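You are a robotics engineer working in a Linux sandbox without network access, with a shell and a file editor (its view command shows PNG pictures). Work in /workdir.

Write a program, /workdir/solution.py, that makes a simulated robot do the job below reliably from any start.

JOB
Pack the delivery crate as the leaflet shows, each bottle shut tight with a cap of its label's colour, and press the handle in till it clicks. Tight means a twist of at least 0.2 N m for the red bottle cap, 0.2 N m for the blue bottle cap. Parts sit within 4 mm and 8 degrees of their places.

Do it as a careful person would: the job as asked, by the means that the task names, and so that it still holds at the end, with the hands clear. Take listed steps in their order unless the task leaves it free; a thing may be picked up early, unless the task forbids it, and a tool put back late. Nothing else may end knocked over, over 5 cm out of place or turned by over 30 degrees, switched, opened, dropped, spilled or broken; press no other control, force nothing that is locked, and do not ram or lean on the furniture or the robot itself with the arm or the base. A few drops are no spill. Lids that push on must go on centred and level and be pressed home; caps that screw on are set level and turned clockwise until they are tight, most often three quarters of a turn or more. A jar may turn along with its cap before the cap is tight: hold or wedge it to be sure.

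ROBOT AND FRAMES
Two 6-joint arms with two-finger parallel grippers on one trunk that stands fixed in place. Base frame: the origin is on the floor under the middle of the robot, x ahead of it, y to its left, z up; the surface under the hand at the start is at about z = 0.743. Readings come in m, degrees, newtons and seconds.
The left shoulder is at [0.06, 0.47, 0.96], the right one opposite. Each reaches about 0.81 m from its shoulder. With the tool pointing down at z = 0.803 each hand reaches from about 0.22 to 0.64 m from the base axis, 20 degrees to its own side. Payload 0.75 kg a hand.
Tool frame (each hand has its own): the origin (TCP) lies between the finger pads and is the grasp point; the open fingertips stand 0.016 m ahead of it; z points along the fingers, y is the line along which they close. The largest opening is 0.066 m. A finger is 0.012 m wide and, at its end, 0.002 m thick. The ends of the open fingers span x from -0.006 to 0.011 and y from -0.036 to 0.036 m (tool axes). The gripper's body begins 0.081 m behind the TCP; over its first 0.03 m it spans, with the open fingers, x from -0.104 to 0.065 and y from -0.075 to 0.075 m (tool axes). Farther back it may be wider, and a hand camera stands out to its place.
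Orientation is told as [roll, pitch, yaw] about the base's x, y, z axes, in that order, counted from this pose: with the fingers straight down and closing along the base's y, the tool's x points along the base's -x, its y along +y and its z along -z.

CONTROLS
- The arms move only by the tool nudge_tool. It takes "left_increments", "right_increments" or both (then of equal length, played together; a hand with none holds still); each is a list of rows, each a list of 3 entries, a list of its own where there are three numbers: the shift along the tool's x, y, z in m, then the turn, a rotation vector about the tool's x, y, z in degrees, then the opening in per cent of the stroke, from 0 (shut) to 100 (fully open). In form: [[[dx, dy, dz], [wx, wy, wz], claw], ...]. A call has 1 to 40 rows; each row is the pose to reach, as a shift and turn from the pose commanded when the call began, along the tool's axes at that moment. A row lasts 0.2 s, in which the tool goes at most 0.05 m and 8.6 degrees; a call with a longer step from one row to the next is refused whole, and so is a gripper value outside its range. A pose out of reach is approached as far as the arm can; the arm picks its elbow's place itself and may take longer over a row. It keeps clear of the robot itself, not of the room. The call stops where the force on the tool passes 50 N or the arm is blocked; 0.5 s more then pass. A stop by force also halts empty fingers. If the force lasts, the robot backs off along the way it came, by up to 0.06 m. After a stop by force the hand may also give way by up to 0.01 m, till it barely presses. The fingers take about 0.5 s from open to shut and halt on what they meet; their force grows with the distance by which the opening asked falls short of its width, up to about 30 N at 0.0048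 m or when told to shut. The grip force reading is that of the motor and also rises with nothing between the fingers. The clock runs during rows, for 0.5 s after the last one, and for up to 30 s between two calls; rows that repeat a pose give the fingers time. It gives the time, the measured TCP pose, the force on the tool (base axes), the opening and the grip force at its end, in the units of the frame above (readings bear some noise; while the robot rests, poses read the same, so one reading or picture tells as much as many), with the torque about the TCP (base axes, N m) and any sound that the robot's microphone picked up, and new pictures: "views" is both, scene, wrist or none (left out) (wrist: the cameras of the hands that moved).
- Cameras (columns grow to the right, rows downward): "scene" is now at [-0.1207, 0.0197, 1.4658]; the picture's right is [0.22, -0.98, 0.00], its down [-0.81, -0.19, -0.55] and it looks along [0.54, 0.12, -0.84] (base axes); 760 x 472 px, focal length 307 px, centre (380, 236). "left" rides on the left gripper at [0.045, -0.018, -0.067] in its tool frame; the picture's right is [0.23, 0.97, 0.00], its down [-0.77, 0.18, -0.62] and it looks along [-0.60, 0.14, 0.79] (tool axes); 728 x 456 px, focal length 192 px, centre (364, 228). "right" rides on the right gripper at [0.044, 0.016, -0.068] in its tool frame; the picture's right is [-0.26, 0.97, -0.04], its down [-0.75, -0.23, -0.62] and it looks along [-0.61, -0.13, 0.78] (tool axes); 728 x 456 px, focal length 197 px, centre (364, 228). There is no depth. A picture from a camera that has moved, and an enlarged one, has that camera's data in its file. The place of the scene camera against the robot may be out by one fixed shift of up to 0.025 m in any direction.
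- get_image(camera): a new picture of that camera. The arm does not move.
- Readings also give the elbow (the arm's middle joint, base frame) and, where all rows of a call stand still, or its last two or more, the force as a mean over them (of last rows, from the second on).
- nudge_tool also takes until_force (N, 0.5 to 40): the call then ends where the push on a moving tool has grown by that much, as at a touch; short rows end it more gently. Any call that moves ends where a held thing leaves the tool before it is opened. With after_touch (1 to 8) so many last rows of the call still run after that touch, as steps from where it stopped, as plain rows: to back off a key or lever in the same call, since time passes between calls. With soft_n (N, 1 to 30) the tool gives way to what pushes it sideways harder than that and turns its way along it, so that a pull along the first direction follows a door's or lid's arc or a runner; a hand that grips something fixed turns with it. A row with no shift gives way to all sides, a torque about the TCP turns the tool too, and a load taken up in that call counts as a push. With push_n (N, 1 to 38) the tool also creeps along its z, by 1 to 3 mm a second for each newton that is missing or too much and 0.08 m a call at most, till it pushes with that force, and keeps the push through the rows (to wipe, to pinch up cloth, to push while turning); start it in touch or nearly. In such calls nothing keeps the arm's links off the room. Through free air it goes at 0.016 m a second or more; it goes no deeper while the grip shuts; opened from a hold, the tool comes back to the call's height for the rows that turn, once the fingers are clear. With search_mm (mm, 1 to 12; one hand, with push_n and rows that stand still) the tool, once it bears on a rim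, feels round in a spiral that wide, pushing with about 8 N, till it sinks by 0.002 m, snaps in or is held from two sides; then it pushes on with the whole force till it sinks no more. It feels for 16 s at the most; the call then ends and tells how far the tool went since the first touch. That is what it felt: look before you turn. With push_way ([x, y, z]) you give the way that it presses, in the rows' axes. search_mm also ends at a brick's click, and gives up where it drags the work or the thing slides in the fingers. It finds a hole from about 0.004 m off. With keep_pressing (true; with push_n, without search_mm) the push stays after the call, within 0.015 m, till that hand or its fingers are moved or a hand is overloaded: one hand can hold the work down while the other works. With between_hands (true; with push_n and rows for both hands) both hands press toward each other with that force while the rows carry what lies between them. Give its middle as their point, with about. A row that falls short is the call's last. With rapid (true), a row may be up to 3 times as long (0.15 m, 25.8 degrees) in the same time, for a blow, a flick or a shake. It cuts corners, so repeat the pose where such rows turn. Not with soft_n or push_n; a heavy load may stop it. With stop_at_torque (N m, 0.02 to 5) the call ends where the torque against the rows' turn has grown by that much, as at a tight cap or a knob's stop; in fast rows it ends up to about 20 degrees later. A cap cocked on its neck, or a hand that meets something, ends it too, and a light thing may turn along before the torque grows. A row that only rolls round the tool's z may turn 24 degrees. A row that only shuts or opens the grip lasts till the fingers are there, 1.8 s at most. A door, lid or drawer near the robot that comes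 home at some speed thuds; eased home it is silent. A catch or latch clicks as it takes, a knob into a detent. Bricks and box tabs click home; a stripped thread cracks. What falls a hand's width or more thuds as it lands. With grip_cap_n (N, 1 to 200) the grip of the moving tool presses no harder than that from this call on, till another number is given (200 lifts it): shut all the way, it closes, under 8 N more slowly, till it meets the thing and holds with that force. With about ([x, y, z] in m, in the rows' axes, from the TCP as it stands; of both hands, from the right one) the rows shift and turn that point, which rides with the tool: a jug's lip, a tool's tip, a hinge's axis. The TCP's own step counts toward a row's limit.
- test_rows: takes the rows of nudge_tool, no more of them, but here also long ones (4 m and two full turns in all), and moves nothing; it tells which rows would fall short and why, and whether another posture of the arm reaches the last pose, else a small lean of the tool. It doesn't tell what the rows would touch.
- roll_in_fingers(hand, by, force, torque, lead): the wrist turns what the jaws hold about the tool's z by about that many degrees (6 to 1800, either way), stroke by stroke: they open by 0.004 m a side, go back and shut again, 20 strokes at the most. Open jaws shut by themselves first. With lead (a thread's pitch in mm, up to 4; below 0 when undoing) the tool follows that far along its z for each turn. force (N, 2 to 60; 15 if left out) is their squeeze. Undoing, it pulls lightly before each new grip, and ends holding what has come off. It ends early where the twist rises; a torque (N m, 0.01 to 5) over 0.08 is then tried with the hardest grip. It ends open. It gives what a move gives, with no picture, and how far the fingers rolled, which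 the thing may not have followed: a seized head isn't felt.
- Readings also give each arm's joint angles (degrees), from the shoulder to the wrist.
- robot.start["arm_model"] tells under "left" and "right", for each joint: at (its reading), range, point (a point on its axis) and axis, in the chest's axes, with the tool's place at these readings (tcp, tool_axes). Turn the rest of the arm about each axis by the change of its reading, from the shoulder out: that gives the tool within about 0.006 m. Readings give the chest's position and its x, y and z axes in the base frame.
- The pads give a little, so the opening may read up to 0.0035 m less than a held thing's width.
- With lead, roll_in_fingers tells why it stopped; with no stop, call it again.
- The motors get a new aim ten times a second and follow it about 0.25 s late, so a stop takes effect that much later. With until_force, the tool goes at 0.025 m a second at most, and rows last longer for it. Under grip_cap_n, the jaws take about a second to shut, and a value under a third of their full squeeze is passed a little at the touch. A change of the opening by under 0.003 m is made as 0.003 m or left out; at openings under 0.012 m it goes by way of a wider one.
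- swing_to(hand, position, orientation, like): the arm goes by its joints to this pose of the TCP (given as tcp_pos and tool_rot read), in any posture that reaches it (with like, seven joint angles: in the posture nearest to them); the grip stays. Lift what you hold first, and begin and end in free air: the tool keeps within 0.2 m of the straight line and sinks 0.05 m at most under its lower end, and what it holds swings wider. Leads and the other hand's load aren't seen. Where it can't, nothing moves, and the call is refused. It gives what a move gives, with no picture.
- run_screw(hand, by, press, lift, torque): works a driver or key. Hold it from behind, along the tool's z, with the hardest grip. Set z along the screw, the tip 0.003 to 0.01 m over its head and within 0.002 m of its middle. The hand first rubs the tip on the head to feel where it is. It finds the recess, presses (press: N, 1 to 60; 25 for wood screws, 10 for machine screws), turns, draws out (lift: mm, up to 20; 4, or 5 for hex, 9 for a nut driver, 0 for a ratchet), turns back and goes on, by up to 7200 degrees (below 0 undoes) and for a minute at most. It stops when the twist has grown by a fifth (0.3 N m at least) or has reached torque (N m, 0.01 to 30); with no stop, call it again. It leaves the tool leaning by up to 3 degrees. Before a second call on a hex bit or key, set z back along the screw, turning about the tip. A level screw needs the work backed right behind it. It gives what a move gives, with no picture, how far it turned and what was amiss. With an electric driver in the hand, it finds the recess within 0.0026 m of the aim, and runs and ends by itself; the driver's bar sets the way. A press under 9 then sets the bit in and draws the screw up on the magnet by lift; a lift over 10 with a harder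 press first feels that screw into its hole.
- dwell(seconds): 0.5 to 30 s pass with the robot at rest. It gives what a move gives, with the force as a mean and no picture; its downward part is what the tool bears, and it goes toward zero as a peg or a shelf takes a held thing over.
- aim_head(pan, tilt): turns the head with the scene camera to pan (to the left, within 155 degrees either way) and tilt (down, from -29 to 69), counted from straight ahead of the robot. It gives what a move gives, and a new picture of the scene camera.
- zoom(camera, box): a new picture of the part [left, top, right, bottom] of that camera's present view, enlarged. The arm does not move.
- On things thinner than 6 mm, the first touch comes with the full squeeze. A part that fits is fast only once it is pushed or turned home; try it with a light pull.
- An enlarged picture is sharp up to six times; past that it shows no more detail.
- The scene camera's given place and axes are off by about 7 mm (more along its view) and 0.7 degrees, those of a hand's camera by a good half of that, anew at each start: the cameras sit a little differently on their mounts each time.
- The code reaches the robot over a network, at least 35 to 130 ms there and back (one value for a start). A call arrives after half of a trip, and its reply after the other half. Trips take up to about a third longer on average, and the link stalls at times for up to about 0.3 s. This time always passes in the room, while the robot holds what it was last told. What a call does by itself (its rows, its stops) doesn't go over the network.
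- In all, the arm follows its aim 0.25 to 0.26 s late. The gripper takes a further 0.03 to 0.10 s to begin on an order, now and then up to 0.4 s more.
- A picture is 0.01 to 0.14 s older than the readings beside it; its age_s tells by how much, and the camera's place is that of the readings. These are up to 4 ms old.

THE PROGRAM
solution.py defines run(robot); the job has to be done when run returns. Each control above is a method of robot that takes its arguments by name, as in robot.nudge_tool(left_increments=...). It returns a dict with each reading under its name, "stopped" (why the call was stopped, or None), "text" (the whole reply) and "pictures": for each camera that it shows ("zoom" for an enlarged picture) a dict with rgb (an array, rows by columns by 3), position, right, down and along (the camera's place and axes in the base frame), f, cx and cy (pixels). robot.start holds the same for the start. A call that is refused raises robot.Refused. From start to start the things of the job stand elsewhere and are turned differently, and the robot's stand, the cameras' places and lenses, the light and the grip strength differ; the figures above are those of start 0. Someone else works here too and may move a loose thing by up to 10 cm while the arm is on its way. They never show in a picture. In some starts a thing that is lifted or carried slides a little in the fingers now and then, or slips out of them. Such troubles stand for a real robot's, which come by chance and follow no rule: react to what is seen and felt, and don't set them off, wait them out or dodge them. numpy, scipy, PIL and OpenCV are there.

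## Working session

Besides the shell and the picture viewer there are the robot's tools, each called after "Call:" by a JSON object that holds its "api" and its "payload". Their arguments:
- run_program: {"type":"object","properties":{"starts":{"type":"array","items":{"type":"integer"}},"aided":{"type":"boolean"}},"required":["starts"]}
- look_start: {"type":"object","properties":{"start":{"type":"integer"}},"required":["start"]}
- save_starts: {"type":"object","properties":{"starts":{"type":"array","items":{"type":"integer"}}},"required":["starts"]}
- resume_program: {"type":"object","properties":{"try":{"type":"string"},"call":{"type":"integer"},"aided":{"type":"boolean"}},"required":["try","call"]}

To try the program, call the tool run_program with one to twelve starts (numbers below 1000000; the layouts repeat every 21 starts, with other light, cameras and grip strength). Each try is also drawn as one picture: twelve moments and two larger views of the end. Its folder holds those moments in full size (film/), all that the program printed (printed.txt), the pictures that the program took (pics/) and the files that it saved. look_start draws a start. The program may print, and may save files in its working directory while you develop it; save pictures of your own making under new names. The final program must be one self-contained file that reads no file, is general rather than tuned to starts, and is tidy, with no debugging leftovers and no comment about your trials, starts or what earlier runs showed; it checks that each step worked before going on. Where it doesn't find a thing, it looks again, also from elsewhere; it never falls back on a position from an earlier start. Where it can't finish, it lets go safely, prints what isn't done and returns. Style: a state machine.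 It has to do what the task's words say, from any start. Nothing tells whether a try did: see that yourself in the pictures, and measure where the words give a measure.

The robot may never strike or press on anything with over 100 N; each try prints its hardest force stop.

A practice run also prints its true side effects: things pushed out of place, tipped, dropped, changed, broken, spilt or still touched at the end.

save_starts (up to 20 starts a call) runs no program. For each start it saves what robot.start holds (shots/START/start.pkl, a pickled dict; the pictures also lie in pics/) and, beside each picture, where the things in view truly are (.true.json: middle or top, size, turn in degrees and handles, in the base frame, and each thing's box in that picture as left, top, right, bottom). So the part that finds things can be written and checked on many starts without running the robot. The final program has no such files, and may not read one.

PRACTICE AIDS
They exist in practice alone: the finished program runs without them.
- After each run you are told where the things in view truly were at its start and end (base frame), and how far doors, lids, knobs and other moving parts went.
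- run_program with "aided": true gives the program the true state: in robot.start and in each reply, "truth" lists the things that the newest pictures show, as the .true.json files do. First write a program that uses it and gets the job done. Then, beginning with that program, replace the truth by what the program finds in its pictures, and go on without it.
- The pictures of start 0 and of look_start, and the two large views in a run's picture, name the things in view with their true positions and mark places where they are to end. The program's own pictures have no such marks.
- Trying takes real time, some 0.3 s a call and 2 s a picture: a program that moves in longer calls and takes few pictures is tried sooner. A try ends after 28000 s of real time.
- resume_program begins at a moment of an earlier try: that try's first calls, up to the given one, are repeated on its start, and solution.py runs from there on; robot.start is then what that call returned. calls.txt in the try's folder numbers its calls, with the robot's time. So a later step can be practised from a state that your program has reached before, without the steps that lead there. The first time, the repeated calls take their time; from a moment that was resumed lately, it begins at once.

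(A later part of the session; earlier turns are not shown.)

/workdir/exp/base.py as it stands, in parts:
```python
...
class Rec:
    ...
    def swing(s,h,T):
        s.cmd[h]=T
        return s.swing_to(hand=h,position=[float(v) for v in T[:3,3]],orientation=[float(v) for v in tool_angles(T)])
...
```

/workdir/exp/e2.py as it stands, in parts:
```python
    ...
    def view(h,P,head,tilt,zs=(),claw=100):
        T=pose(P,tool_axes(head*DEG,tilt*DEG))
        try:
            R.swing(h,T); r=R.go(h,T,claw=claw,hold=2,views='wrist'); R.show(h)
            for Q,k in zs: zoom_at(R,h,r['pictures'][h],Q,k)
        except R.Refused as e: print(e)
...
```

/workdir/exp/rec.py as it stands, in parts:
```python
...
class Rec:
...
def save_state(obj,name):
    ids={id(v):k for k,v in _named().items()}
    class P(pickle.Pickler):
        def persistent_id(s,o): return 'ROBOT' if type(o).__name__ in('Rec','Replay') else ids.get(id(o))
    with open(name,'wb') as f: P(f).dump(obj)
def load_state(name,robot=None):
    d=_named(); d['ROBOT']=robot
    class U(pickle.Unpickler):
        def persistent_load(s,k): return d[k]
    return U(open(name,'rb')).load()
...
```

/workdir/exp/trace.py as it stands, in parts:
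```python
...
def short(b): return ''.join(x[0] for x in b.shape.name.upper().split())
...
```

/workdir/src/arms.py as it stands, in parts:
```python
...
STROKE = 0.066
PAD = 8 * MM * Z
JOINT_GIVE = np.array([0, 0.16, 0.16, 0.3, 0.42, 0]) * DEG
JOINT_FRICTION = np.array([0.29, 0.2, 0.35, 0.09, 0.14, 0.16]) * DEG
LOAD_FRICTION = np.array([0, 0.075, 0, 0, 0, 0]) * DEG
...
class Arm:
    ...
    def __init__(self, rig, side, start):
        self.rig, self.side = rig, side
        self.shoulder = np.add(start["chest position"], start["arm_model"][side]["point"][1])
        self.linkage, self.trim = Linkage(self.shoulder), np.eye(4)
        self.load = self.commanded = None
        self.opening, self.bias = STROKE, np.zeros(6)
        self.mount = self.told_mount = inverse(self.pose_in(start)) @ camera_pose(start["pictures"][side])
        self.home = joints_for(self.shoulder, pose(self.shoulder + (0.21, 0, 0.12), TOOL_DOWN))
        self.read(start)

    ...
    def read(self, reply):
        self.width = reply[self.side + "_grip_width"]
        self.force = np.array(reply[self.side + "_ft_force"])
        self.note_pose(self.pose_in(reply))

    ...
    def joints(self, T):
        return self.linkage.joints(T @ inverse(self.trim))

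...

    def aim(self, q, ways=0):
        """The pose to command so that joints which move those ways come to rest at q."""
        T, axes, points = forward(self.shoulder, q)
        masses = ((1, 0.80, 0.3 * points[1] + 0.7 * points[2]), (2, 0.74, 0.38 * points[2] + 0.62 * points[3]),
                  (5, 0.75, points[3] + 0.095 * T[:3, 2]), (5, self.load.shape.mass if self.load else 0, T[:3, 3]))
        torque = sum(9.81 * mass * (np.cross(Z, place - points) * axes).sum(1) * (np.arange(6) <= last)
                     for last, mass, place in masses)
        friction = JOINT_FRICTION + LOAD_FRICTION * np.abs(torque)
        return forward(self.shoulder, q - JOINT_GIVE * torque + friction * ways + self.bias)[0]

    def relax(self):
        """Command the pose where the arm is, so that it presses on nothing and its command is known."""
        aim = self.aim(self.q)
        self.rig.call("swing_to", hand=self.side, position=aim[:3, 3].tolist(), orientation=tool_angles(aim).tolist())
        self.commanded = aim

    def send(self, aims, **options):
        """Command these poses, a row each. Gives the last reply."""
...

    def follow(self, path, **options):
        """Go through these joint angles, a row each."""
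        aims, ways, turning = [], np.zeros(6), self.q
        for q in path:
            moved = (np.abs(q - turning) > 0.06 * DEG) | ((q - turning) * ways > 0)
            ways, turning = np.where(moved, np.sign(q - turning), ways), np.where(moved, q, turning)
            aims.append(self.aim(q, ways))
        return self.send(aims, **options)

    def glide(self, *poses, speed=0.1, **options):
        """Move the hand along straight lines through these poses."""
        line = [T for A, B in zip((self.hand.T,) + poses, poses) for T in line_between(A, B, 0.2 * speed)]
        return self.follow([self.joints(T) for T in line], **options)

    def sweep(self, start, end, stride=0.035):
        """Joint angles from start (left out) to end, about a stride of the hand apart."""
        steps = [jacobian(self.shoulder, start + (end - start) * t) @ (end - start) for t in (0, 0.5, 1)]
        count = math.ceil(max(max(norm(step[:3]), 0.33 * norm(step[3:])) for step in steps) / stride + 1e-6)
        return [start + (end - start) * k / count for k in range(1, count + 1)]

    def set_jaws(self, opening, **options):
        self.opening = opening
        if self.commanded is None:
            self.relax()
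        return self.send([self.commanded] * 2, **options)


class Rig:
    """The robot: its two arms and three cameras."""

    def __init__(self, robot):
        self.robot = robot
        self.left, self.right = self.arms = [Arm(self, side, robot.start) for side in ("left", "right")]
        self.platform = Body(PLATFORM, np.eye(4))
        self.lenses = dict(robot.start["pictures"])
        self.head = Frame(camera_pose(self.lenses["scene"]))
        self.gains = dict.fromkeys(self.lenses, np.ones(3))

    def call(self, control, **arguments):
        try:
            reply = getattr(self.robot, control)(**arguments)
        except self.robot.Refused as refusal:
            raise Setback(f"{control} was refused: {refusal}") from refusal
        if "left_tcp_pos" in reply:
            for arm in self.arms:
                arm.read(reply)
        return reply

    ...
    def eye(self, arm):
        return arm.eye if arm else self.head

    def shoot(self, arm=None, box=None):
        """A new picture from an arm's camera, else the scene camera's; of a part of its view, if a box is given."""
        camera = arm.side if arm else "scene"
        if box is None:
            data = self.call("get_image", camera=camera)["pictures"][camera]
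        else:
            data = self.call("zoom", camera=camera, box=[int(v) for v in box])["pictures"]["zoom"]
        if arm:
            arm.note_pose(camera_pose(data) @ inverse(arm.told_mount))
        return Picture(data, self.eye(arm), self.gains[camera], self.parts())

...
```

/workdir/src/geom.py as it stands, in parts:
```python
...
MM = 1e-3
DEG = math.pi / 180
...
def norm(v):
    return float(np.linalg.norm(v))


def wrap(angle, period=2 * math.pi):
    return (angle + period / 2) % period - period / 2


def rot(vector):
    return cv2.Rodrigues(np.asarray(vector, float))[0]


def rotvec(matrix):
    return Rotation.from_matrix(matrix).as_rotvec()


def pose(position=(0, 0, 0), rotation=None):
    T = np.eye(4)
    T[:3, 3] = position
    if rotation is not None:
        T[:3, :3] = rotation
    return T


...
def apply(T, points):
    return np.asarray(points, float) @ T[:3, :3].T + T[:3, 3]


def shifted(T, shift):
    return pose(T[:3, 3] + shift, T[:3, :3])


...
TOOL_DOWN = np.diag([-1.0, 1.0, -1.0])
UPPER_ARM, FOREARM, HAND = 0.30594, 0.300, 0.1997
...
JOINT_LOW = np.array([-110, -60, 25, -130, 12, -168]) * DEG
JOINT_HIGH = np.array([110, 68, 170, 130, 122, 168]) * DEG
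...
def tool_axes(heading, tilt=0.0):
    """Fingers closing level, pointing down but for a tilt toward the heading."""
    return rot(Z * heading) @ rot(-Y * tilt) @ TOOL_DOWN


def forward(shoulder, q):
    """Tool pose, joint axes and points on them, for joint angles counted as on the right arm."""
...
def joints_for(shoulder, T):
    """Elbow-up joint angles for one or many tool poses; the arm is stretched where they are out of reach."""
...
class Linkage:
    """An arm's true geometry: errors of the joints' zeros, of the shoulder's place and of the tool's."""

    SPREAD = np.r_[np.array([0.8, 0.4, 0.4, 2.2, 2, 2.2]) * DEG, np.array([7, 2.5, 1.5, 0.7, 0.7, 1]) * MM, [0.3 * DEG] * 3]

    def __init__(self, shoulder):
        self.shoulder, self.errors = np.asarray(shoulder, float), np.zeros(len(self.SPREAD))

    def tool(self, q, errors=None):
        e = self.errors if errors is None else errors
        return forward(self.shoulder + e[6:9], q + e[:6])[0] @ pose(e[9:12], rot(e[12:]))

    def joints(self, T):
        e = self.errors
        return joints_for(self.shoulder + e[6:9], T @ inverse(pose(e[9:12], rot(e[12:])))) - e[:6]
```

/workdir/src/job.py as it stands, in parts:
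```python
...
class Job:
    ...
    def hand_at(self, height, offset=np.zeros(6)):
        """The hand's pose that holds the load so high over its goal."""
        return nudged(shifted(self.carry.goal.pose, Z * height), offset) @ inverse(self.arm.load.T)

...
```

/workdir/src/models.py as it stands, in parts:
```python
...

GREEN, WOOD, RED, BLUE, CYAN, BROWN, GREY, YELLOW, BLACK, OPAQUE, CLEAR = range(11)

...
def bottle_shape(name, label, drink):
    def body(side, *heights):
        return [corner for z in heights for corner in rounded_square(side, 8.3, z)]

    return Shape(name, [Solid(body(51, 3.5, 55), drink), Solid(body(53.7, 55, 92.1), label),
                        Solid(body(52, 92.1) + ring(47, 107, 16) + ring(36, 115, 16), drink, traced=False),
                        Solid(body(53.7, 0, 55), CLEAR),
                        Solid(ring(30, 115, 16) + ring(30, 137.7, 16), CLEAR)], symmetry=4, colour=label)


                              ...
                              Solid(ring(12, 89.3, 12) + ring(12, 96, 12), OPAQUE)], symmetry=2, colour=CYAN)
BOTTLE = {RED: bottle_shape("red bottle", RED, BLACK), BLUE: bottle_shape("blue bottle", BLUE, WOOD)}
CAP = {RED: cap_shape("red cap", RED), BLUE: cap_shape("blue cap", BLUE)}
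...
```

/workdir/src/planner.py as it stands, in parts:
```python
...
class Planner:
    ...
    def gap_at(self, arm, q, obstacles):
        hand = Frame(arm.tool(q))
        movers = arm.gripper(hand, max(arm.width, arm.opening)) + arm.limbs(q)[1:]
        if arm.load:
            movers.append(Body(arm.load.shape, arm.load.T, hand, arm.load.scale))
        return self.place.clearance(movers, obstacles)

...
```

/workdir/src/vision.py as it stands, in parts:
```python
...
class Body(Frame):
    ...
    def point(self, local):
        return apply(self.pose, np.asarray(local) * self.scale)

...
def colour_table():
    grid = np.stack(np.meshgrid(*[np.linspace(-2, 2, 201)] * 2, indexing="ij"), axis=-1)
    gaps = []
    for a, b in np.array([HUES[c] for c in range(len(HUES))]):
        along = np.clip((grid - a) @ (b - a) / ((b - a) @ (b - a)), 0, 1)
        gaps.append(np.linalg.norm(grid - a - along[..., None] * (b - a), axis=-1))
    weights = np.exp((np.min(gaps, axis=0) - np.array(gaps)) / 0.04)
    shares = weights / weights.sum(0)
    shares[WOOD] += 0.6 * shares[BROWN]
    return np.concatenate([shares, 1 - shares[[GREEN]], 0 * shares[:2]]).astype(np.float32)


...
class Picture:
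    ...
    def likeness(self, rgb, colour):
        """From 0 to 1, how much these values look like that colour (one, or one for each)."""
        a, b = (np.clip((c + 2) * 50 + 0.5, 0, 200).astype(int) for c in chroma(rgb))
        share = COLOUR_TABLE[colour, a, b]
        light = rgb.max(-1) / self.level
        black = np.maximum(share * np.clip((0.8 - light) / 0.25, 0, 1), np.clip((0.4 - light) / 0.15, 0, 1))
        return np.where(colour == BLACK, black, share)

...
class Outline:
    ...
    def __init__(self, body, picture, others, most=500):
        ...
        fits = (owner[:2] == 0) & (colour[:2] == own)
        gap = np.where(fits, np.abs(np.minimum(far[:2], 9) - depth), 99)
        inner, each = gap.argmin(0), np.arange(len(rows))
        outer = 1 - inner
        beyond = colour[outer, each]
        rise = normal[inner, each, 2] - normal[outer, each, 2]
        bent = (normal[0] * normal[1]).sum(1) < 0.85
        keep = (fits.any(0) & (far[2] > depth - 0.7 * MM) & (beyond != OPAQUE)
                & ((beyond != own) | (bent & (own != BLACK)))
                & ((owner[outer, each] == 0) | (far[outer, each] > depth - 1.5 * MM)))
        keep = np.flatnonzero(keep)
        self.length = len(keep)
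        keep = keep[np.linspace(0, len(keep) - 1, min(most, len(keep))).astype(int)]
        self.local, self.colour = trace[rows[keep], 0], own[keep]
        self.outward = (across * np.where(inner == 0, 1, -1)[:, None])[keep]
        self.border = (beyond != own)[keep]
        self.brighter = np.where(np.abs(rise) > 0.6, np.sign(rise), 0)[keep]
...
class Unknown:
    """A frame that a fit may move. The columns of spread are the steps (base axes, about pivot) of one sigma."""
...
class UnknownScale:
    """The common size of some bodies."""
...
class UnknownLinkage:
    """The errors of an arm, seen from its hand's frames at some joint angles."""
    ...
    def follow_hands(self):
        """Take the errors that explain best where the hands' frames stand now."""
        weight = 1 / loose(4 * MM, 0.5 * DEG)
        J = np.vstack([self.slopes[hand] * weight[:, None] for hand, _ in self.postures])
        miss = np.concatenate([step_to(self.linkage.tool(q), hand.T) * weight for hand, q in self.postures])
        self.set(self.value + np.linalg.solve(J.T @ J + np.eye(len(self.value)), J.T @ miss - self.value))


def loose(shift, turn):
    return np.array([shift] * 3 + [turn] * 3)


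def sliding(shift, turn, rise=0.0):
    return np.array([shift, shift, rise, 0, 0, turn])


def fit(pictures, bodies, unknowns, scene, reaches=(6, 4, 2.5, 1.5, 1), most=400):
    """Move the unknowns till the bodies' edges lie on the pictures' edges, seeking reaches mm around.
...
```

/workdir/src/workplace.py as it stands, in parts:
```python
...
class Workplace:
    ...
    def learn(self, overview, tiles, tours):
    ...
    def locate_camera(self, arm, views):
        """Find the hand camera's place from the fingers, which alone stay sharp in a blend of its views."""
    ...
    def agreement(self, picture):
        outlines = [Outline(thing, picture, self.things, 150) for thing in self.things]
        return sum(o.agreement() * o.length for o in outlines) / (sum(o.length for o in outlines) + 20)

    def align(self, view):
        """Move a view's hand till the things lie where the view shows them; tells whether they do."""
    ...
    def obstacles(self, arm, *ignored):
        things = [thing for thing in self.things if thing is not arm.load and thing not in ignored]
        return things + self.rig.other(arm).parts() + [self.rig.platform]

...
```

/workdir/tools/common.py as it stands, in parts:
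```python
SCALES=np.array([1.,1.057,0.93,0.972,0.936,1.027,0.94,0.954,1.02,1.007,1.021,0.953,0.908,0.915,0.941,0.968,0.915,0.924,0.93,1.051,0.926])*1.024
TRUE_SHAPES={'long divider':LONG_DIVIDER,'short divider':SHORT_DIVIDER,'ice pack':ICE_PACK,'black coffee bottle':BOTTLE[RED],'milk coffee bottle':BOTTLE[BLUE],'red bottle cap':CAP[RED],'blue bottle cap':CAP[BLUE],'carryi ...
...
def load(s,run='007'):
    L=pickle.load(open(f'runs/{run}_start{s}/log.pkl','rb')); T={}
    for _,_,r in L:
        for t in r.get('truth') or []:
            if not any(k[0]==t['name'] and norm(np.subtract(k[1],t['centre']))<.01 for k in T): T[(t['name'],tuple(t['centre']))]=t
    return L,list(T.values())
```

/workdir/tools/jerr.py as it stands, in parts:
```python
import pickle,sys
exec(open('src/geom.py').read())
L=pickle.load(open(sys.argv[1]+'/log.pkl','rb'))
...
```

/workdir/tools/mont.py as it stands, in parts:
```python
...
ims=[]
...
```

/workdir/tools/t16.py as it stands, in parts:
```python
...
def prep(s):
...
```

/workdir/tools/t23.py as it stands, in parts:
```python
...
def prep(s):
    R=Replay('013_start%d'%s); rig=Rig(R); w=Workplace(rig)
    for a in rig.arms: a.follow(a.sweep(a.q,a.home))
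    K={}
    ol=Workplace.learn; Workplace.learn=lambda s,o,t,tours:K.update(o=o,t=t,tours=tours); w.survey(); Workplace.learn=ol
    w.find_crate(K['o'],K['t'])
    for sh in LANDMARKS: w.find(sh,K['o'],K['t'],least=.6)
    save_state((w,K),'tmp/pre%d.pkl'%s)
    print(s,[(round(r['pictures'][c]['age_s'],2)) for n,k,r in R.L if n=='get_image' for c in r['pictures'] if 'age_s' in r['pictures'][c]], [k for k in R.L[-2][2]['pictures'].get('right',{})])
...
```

```bash
cd /workdir && export OMP_NUM_THREADS=1 OPENBLAS_NUM_THREADS=1 && cat > tools/t24.py <<'E'
from dev import *
from multiprocessing import Pool
un=np.r_[[DEG]*6,[MM]*6,[DEG]*3]; np.set_printoptions(precision=1)
def go(a):
    s,tool,vn=a
    w,K=load_state('tmp/pre%d.pkl'%s); rig=w.rig; tiles,tours=K['t'],K['tours']; self=w
    Linkage.SPREAD[9:12]=tool*MM
    views,linkages,offsets=[],[],[]; out=[str(a)+str([short(t) for t in w.things])]
    for arm, tour in tours.items():
        self.locate_camera(arm, [view for view, _ in tour])
        tour = [(view, q) for view, q in tour if self.align(view)]
        views += [view for view, _ in tour]
        linkages.append(UnknownLinkage(arm.linkage, [(view.eye.parent, q) for view, q in tour]))
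        offsets += [apply(arm.tool(q), -HAND * Z) - apply(view.eye.parent.T, -HAND * Z) for view, q in tour]
    def rep(tag):
        out.append('%s table %.1f scale %.4f ag %s'%(tag,w.table.T[2,3]/MM,w.crate.scale/SCALES[s],np.array([w.agreement(v)*100 for v in tiles+views]).round()))
    rep('aligned')
    for frame in [rig.head, self.table] + [view.eye.parent for view in views]:
        frame.T = shifted(frame.T, np.median(offsets, axis=0))
    wob=[Unknown(v.eye,loose(vn*MM,vn*.25*DEG)) for v in views] if vn else []
    for reaches in ((8, 6, 4), (3, 2, 1, 1)):
        unknowns = [Unknown(rig.head, loose(0.015, 1 * DEG)), Unknown(self.table, np.r_[0.01 * Z, 0, 0, 0]),
                    UnknownScale(self.things, 0.02)] + [Unknown(thing, sliding(5 * MM, 3 * DEG)) for thing in self.things]
        for linkage in linkages:
            if reaches[0]==8: linkage.follow_hands()
        fit(tiles + views, self.things, unknowns + linkages+wob, self.things, reaches, 120)
        rep(reaches)
    for a in rig.arms: out.append('   %s'%(a.linkage.errors/un))
    if wob: out.append(str(np.array([norm(u.value) for u in wob])))
    return '\n'.join(out)
for o in Pool(2).map(go,[(3,.3,0),(3,.3,.5),(12,.3,0),(12,.3,.5)]): print(o)
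E
time python3 tools/t24.py; grep -h -o '"foot_top_z": \[[0-9.]*' shots/3/pics/*scene*.true.json | sort | uniq -c | head -3;  grep -h -o '"foot_top_z": \[[0-9.]*' shots/12/pics/*scene*.true.json | sort | uniq -c | head -3
```

```text
(3, 0.3, 0)['C', 'H', 'IP', 'IP', 'BB', 'RB', 'RC', 'RC', 'BC', 'BC']
aligned table 740.0 scale 0.9990 ag [91. 91. 91. 83. 79. 75. 75. 89. 86. 80. 83. 68. 70. 86. 84. 87.]
(8, 6, 4) table 735.7 scale 0.9985 ag [89. 90. 83. 89. 69. 74. 72. 82. 76. 75. 61. 63. 67. 81. 85. 80.]
(3, 2, 1, 1) table 735.5 scale 0.9995 ag [89. 92. 84. 79. 73. 74. 72. 76. 69. 80. 47. 65. 68. 83. 88. 75.]
   [-0.3  0.5 -0.1 -0.3 -0.8 -0.8  4.4  0.5 -1.8 -0.4 -0.1 -1.1  0.2 -0.1 -0. ]
   [ 0.1  1.3 -0.8 -2.8 -0.4 -1.6 -4.7 -0.3  1.7  0.4 -0.3 -1.  -0.2  0.2 -0. ]
(3, 0.3, 0.5)['C', 'H', 'IP', 'IP', 'BB', 'RB', 'RC', 'RC', 'BC', 'BC']
aligned table 740.0 scale 0.9990 ag [91. 91. 91. 83. 79. 75. 75. 89. 86. 80. 83. 68. 70. 86. 84. 87.]
(8, 6, 4) table 738.0 scale 0.9976 ag [90. 92. 87. 91. 80. 75. 76. 88. 87. 79. 85. 66. 69. 86. 86. 88.]
(3, 2, 1, 1) table 737.5 scale 0.9990 ag [89. 92. 85. 79. 80. 75. 77. 89. 86. 80. 82. 65. 71. 86. 84. 88.]
   [-0.2  0.3 -0.  -0.5 -0.5 -0.7  5.6 -0.9  0.3 -0.1 -0.1 -0.   0.2  0.  -0. ]
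   [ 0.1  0.4 -0.1 -2.9 -0.5 -1.6 -4.   0.9 -0.3  0.1  0.   0.  -0.1  0.1 -0. ]
[3.4 2.  1.5 2.7 3.4 2.4 2.2 1.2 1.6 2.6 3.2 2.5]
(12, 0.3, 0)['C', 'H', 'IP', 'IP', 'BB', 'BB', 'RB', 'RC', 'RC', 'BC', 'BC']
aligned table 740.0 scale 0.9991 ag [90. 86. 90. 79. 78. 75. 83. 88. 83. 79. 81. 85. 88. 87. 91. 76.]
(8, 6, 4) table 747.5 scale 0.9979 ag [91. 88. 92. 80. 79. 78. 83. 90. 85. 79. 81. 84. 90. 86. 90. 76.]
(3, 2, 1, 1) table 747.0 scale 0.9991 ag [89. 87. 93. 81. 79. 78. 83. 90. 85. 78. 79. 84. 89. 86. 89. 76.]
   [ 0.7  0.1 -0.3 -1.4  1.3 -1.3 -3.4  1.7 -0.3  0.2  0.1 -0.2  0.   0.  -0. ]
   [-0.5  0.1 -0.   2.4 -0.  -1.7 -2.5 -1.5  0.3  0.6 -0.3 -0.1 -0.2  0.  -0. ]
(12, 0.3, 0.5)['C', 'H', 'IP', 'IP', 'BB', 'BB', 'RB', 'RC', 'RC', 'BC', 'BC']
aligned table 740.0 scale 0.9991 ag [90. 86. 90. 79. 78. 75. 83. 88. 83. 79. 81. 85. 88. 87. 91. 76.]
(8, 6, 4) table 747.9 scale 0.9968 ag [89. 87. 92. 80. 81. 77. 83. 90. 85. 80. 80. 82. 89. 86. 92. 75.]
(3, 2, 1, 1) table 747.6 scale 0.9975 ag [89. 87. 92. 82. 79. 77. 84. 89. 84. 79. 78. 84. 89. 86. 89. 74.]
   [ 0.7  0.1 -0.2 -1.5  1.2 -1.2 -3.1  1.6  0.7  0.1 -0.  -0.  -0.   0.  -0. ]
   [-0.4 -0.1  0.   2.4  0.  -1.6 -2.1 -1.4 -0.7 -0.  -0.1 -0.  -0.1  0.1 -0. ]
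[0.7 0.8 0.9 1.  1.  0.9 0.8 0.8 0.8 1.  1.2 0.8]
     13 "foot_top_z": [0.74
      3 "foot_top_z": [0.746
     13 "foot_top_z": [0.747
      3 "foot_top_z": [0.752
real	0m18.483s
user	0m35.467s
sys	0m0.272s
```

```bash
cd /workdir && export OMP_NUM_THREADS=1 OPENBLAS_NUM_THREADS=1
tail -8 runs/015_start3/trace.txt | cut -c1-230 | sed 's/  */ /g'; cat > tools/t25.py <<'E'
from dev import *
job,name=load_state('runs/015_start3/s169.pkl'); a=job.arm; P=job.planner; w=job.place
end=a.joints(job.hand_at(job.seat.depth*job.mm+.012)); ob=w.obstacles(a)
print(name,a.side,a.q/DEG,end/DEG,P.gap_at(a,a.q,ob)/MM,P.gap_at(a,end,ob)/MM,a.hand.T[:3,3],a.tool(end)[:3,3])
for q in (a.q,end):
  for dz in np.arange(0,.2,.03):
    qq=a.joints(shifted(a.tool(q),Z*dz)).clip(JOINT_LOW,JOINT_HIGH); print(round(dz,2),(qq/DEG).round(),a.tool(qq)[:3,3]*1000,round(P.gap_at(a,qq,ob)/MM,1))
E
python3 tools/t25.py; python3 tools/mont.py tmp/d7.png 1 0.9 runs/015_start3/a164.jpg runs/015_start3/a169.jpg
```

```text
161 plan
161 approach left RB cost 1.5 open 54 tilt 30 30 (-48, -30.8, 10)
164 fit RB[ 0.6 -0.6 0.3 0.0 0.0 1.1] 0.37 trim [-0.2 0.9 -0.6] 
164 grasp
166 jaws 0.0 -> 25.9 
169 fit RB[-7.2 5.9 4.9 3.3 3.3 0.4] 0.48 trim [ 0.4 0.5 -0.1] 
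169 bring
169 SETBACK the left arm has no free way
bring left [ -47.07   53.84   41.15  -19.46   63.4  -135.75] [-55.72  22.98  86.54  34.05  76.37  84.66] 17.41935750494461 8.114760162127817 [ 0.46 -0.05  0.89] [0.41 0.15 0.95]
0.0 [ -47.   54.   41.  -19.   63. -136.] [460.69 -51.08 892.54] 17.4
0.03 [ -47.   53.   36.  -19.   68. -138.] [460.69 -51.08 922.54] 20.0
0.06 [ -47.   55.   28.  -18.   75. -140.] [460.69 -51.08 952.54] 20.0
0.09 [ -47.   60.   25.  -17.   85. -143.] [441.83 -30.61 905.07] 20.0
0.12 [ -47.   57.   25.  -17.   88. -144.] [437.41 -25.8  931.93] 20.0
0.15 [ -47.   55.   25.  -17.   90. -145.] [432.34 -20.3  957.55] 20.0
0.18 [ -47.   52.   25.  -17.   92. -146.] [426.75 -14.23 981.88] 20.0
0.0 [-56.  23.  87.  34.  76.  85.] [405.23 153.76 949.3 ] 8.1
0.03 [-56.  21.  83.  34.  81.  87.] [405.23 153.76 979.3 ] 10.2
0.06 [-56.  20.  79.  33.  85.  90.] [ 405.23  153.76 1009.3 ] 20.0
0.09 [-56.  20.  74.  33.  89.  93.] [ 405.23  153.76 1039.3 ] 20.0
0.12 [-56.  19.  69.  33.  94.  96.] [ 405.23  153.76 1069.3 ] 20.0
0.15 [-56.  20.  62.  34.  99. 100.] [ 405.23  153.76 1099.3 ] 20.0
0.18 [-56.  22.  54.  34. 105. 104.] [ 405.23  153.76 1129.3 ] 20.0
```

View /workdir/tmp/d7.png

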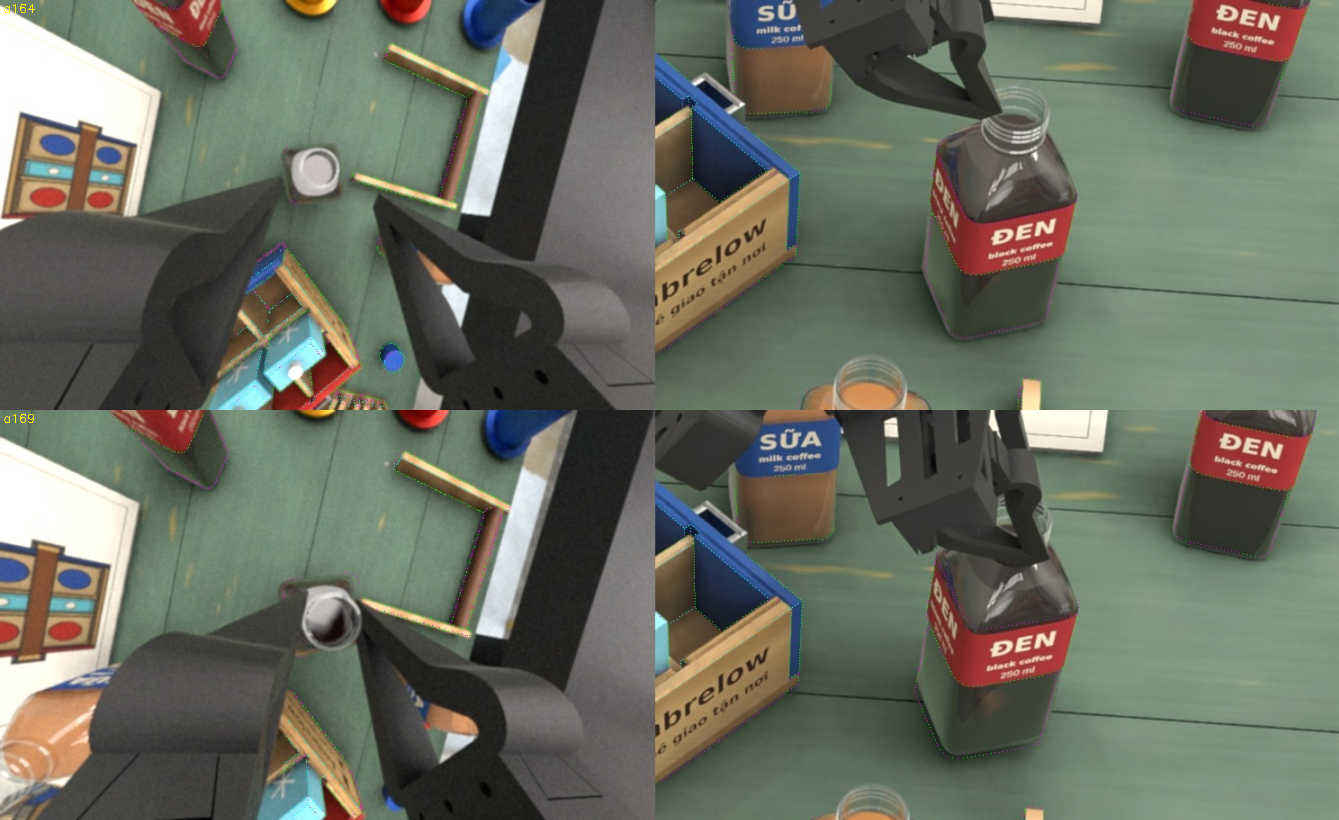

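```bash
cd /workdir && export OMP_NUM_THREADS=1 OPENBLAS_NUM_THREADS=1
cat > tools/t26.py <<'E'
from t16 import *
def one(s):
    w,B,W,tiles,tours=prep(s); w.learn(W,tiles,tours); w.rig.robot=None
    save_state(w,'tmp/w%d.pkl'%s)
    L,T=load(s)
    necks=w.crate.point(np.array([(48*a,30.8*b,0) for a in(-1,1) for b in(-1,1)])*MM)
    d=[min(norm((n-a.shoulder)[:2]) for a in w.rig.arms) for n in necks]
    return '%d n%d %s %s'%(s,len(w.things),np.round(d,2),[(t['name'],t['tilt']) for t in T if t['name'] in TRUE_SHAPES and t['tilt']>5 and 'handle' not in t['name']])
for o in Pool(2).map(one,range(21),1): print(o)
E
python3 - <<'E'
import re
def sub(f,a,b):
    s=open(f).read(); assert s.count(a)==1,(f,a,s.count(a)); open(f,'w').write(s.replace(a,b))
sub('src/geom.py','np.array([7, 2.5, 1.5, 0.7, 0.7, 1]) * MM, [0.3 * DEG] * 3]','np.array([7, 2.5, 1.5, 0.3, 0.3, 0.3]) * MM, [0.15 * DEG] * 3]')
sub('src/geom.py','BLACK, OPAQUE, CLEAR = range(11)','BLACK, DARK, OPAQUE, CLEAR = range(12)')
sub('src/vision.py','[shares, 1 - shares[[GREEN]], 0 * shares[:2]]','[shares, 1 - shares[[GREEN]], np.ones_like(shares[:1]), np.zeros_like(shares[:2])]')
sub('src/vision.py','np.where(colour == BLACK, black, share)','np.where(colour >= BLACK, black, share)')
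sub('src/vision.py','(bent & (own != BLACK))','(bent & (own < BLACK))')
sub('src/models.py','"red bottle", RED, BLACK','"red bottle", RED, DARK')
sub('src/models.py','symmetry=4, colour=label)','symmetry=4, colour=label, mass=0.26)')
sub('src/workplace.py','''        for reaches in ((8, 6, 4), (3, 2, 1, 1)):
''','''        for linkage in linkages:
            linkage.follow_hands()
        wobbles = [Unknown(view.eye, loose(0.4 * MM, 0.1 * DEG)) for view in views]
        for reaches in ((8, 6, 4), (3, 2, 1, 1)):
''')
sub('src/workplace.py','''            for linkage in linkages:
                linkage.follow_hands()
            fit(tiles + views, self.things, unknowns + linkages, self.things''','''            fit(tiles + views, self.things, unknowns + linkages + wobbles, self.things''')
E
cat > tools/ed.py <<'E'
def sub(f,a,b):
    f='/workdir/src/%s.py'%f if '/' not in f else f
    s=open(f).read(); assert s.count(a)==1,(f,a[:60],s.count(a)); open(f,'w').write(s.replace(a,b))
def between(f,a,b,new):
    f='/workdir/src/%s.py'%f if '/' not in f else f
    s=open(f).read(); assert s.count(a)==1,(f,a,s.count(a)); i=s.index(a); j=s.index(b,i+1) if b else len(s); open(f,'w').write(s[:i]+new+s[j:])
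E
time python3 tools/t26.py
```

```text
0 n16 [0.53 0.58 0.6  0.65] [('short divider', 180), ('short divider', 180)]
1 n16 [0.53 0.57 0.61 0.65] [('short divider', 180), ('short divider', 180)]
2 n16 [0.5  0.54 0.57 0.6 ] [('short divider', 180), ('short divider', 180)]
3 n16 [0.47 0.48 0.57 0.57] [('short divider', 180), ('short divider', 180)]
4 n16 [0.52 0.57 0.55 0.6 ] [('short divider', 180), ('short divider', 180)]
5 n16 [0.52 0.57 0.57 0.6 ] [('short divider', 180), ('short divider', 180)]
6 n16 [0.45 0.47 0.54 0.56] [('short divider', 180), ('short divider', 180)]
7 n16 [0.59 0.65 0.56 0.59] [('short divider', 180), ('short divider', 180)]
8 n16 [0.53 0.59 0.59 0.64] [('short divider', 180), ('short divider', 180)]
9 n16 [0.56 0.62 0.6  0.64] [('short divider', 180), ('short divider', 180)]
10 n16 [0.61 0.67 0.62 0.64] [('short divider', 180), ('short divider', 180)]
11 n16 [0.59 0.63 0.61 0.66] [('short divider', 180), ('short divider', 180)]
12 n16 [0.51 0.57 0.52 0.57] [('short divider', 180), ('short divider', 180)]
13 n16 [0.46 0.5  0.54 0.57] [('short divider', 180), ('short divider', 180)]
14 n16 [0.48 0.52 0.55 0.58] [('short divider', 180), ('short divider', 180)]
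15 n16 [0.62 0.68 0.6  0.61] [('short divider', 180), ('short divider', 180)]
16 n16 [0.45 0.49 0.52 0.55] [('short divider', 180), ('short divider', 180)]
17 n16 [0.54 0.59 0.55 0.57] [('short divider', 180), ('short divider', 180)]
18 n16 [0.48 0.53 0.54 0.58] [('short divider', 180), ('short divider', 180)]
19 n16 [0.58 0.62 0.51 0.55] [('short divider', 180), ('short divider', 180)]
20 n16 [0.53 0.58 0.6  0.64] [('short divider', 180), ('short divider', 180)]Traceback (most recent call last):
  File "<stdin>", line 5, in <module>
  File "<stdin>", line 3, in sub
AssertionError: ('src/geom.py', 'BLACK, OPAQUE, CLEAR = range(11)', 0)

real	7m27.964s
user	14m21.042s
sys	0m0.637s
```

```bash
cd /workdir && export OMP_NUM_THREADS=1 OPENBLAS_NUM_THREADS=1
PYTHONPATH=tools python3 - <<'E'
from ed import *
sub('models','BLACK, OPAQUE, CLEAR = range(11)','BLACK, DARK, OPAQUE, CLEAR = range(12)')
sub('vision','[shares, 1 - shares[[GREEN]], 0 * shares[:2]]','[shares, 1 - shares[[GREEN]], np.ones_like(shares[:1]), np.zeros_like(shares[:2])]')
sub('vision','np.where(colour == BLACK, black, share)','np.where(colour >= BLACK, black, share)')
sub('vision','(bent & (own != BLACK))','(bent & (own < BLACK))')
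sub('models','"red bottle", RED, BLACK','"red bottle", RED, DARK')
sub('models','symmetry=4, colour=label)','symmetry=4, colour=label, mass=0.26)')
sub('workplace','''        for reaches in ((8, 6, 4), (3, 2, 1, 1)):
''','''        for linkage in linkages:
            linkage.follow_hands()
        wobbles = [Unknown(view.eye, loose(0.4 * MM, 0.1 * DEG)) for view in views]
        for reaches in ((8, 6, 4), (3, 2, 1, 1)):
''')
sub('workplace','''            for linkage in linkages:
                linkage.follow_hands()
            fit(tiles + views, self.things, unknowns + linkages, self.things''','''            fit(tiles + views, self.things, unknowns + linkages + wobbles, self.things''')

# ---- arms
sub('arms','PAD = 8 * MM * Z','PAD = np.array([2.7, 0, 9]) * MM')
sub('arms','self.linkage, self.trim = Linkage(self.shoulder), np.eye(4)','self.linkage, self.trim = Linkage(self.shoulder), np.eye(4)')
sub('arms','self.opening, self.bias = STROKE, np.zeros(6)','self.opening = STROKE')
sub('arms','''        self.home = joints_for(self.shoulder, pose(self.shoulder + (0.21, 0, 0.12), TOOL_DOWN))
''','''        inward = -np.sign(self.shoulder[1])
        self.home = joints_for(self.shoulder, pose(self.shoulder + (0.24, 0.03 * inward, 0.11), tool_axes(55 * DEG * inward, 10 * DEG)))
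''')
between('arms','    def aim(self, q, ways=0):','    def relax(self):','''    def aim(self, q, ways=0, press=0.0):
        """The pose to command so that joints which move those ways come to rest at q, pressing down with so many newtons."""
        T, axes, points = forward(self.shoulder, q)
        carried = (self.load.shape.mass if self.load else 0) - press / 9.81
        masses = ((1, 0.80, 0.3 * points[1] + 0.7 * points[2]), (2, 0.74, 0.38 * points[2] + 0.62 * points[3]),
                  (5, 0.75, points[3] + 0.095 * T[:3, 2]), (5, carried, apply(T, PAD)))
        torque = sum(9.81 * mass * (np.cross(Z, place - points) * axes).sum(1) * (np.arange(6) <= last)
                     for last, mass, place in masses)
        friction = JOINT_FRICTION + LOAD_FRICTION * np.abs(torque)
        return forward(self.shoulder, q - JOINT_GIVE * torque + friction * ways)[0]

''')
between('arms','    def follow(self, path, **options):','    def glide(','''    def follow(self, path, press=0.0, **options):
        """Go through these joint angles, a row each, while the downward push grows to press."""
        aims, ways, turning = [], np.zeros(6), self.q
        for k, q in enumerate(path, 1):
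            moved = (np.abs(q - turning) > 0.06 * DEG) | ((q - turning) * ways > 0)
            ways, turning = np.where(moved, np.sign(q - turning), ways), np.where(moved, q, turning)
            aims.append(self.aim(q, ways, press * k / len(path)))
        return self.send(aims, **options)

''')
between('arms','    def set_jaws(','    def set_jaws(' if 0 else 'class Rig','''    def swing(self, start, end, stride=0.035):
        """Like sweep, but the wrist rises plumb and the hand turns about the upright; None where the joints cannot."""
        A, B = self.tool(start), self.tool(end)
        wrists = [apply(T, -HAND * Z) - self.shoulder for T in (A, B)]
        first, last = (np.array([math.hypot(x, y), math.atan2(y, x), z]) for x, y, z in wrists)
        _, _, z, w = Rotation.from_matrix(B[:3, :3] @ A[:3, :3].T).as_quat()
        rough = (end - start) @ (1, 0, 0, 0, 0, -1)
        turn = rough + wrap(2 * math.atan2(z, w) - rough)
        tip = rotvec(rot(-Z * turn) @ B[:3, :3] @ A[:3, :3].T)
        poses = []
        for share in np.linspace(0, 1, len(self.sweep(start, end, stride)) + 1):
            radius, heading, height = first + (last - first) * share
            R = rot(Z * turn * share) @ rot(tip * share) @ A[:3, :3]
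            poses.append(pose(self.shoulder + rot(Z * heading) @ (radius, 0, height) + R[:, 2] * HAND, R))
        path = self.joints(np.array(poses))
        within = np.all((path > JOINT_LOW - 4 * DEG) & (path < JOINT_HIGH + 4 * DEG))
        return list(path[1:]) if within and np.abs(np.diff(path, axis=0)).max() < 12 * stride else None

    def set_jaws(self, opening, **options):
        self.opening = opening
        if self.commanded is None:
            self.relax()
        return self.send([self.commanded] * 2, **options)


''')
sub('arms','''        self.gains = dict.fromkeys(self.lenses, np.ones(3))
''','''        self.gains = dict.fromkeys(self.lenses, np.ones(3))
        self.settled = True
''')
sub('arms','''        if "left_tcp_pos" in reply:
''','''        self.settled = control not in ("nudge_tool", "swing_to", "aim_head")
        if "left_tcp_pos" in reply:
''')
sub('arms','''        if box is None:
            data''','''        if not self.settled:
            self.call("dwell", seconds=0.5)
        if box is None:
            data''')
E
grep -n "JOINT_LOW =\|JOINT_HIGH =" src/geom.py; python3 - <<'E'
import pickle
s=pickle.load(open('/workdir/shots/0/start.pkl','rb')); print(s['arm_model']['right']['range'], s['arm_model']['right']['at']); print([k for k in s])
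E
```

```text
86:JOINT_LOW = np.array([-110, -60, 25, -130, 12, -168]) * DEG
87:JOINT_HIGH = np.array([110, 68, 170, 130, 122, 168]) * DEG
[[-175.0, 175.0], [-104.0, 70.0], [0.0, 0.0], [2.0, 178.0], [-175.0, 175.0], [-105.0, 126.0], [-175.0, 175.0]] [64.37, 44.63, 0.0, 22.96, 0.1, 113.89, 63.86]
['stopped', 'text', 'time', 'left_tcp_pos', 'left_tool_rot', 'left_ft_force', 'left_moment', 'left_grip_width', 'left_grasp_force', 'left_joint angles', 'left_elbow', 'right_tcp_pos', 'right_tool_rot', 'right_ft_force', 'right_moment', 'right_grip_width', 'right_grasp_force', 'right_joint angles', 'right_elbow', 'chest position', 'chest axes', 'head pan, tilt', 'pictures', 'arm_model']
```

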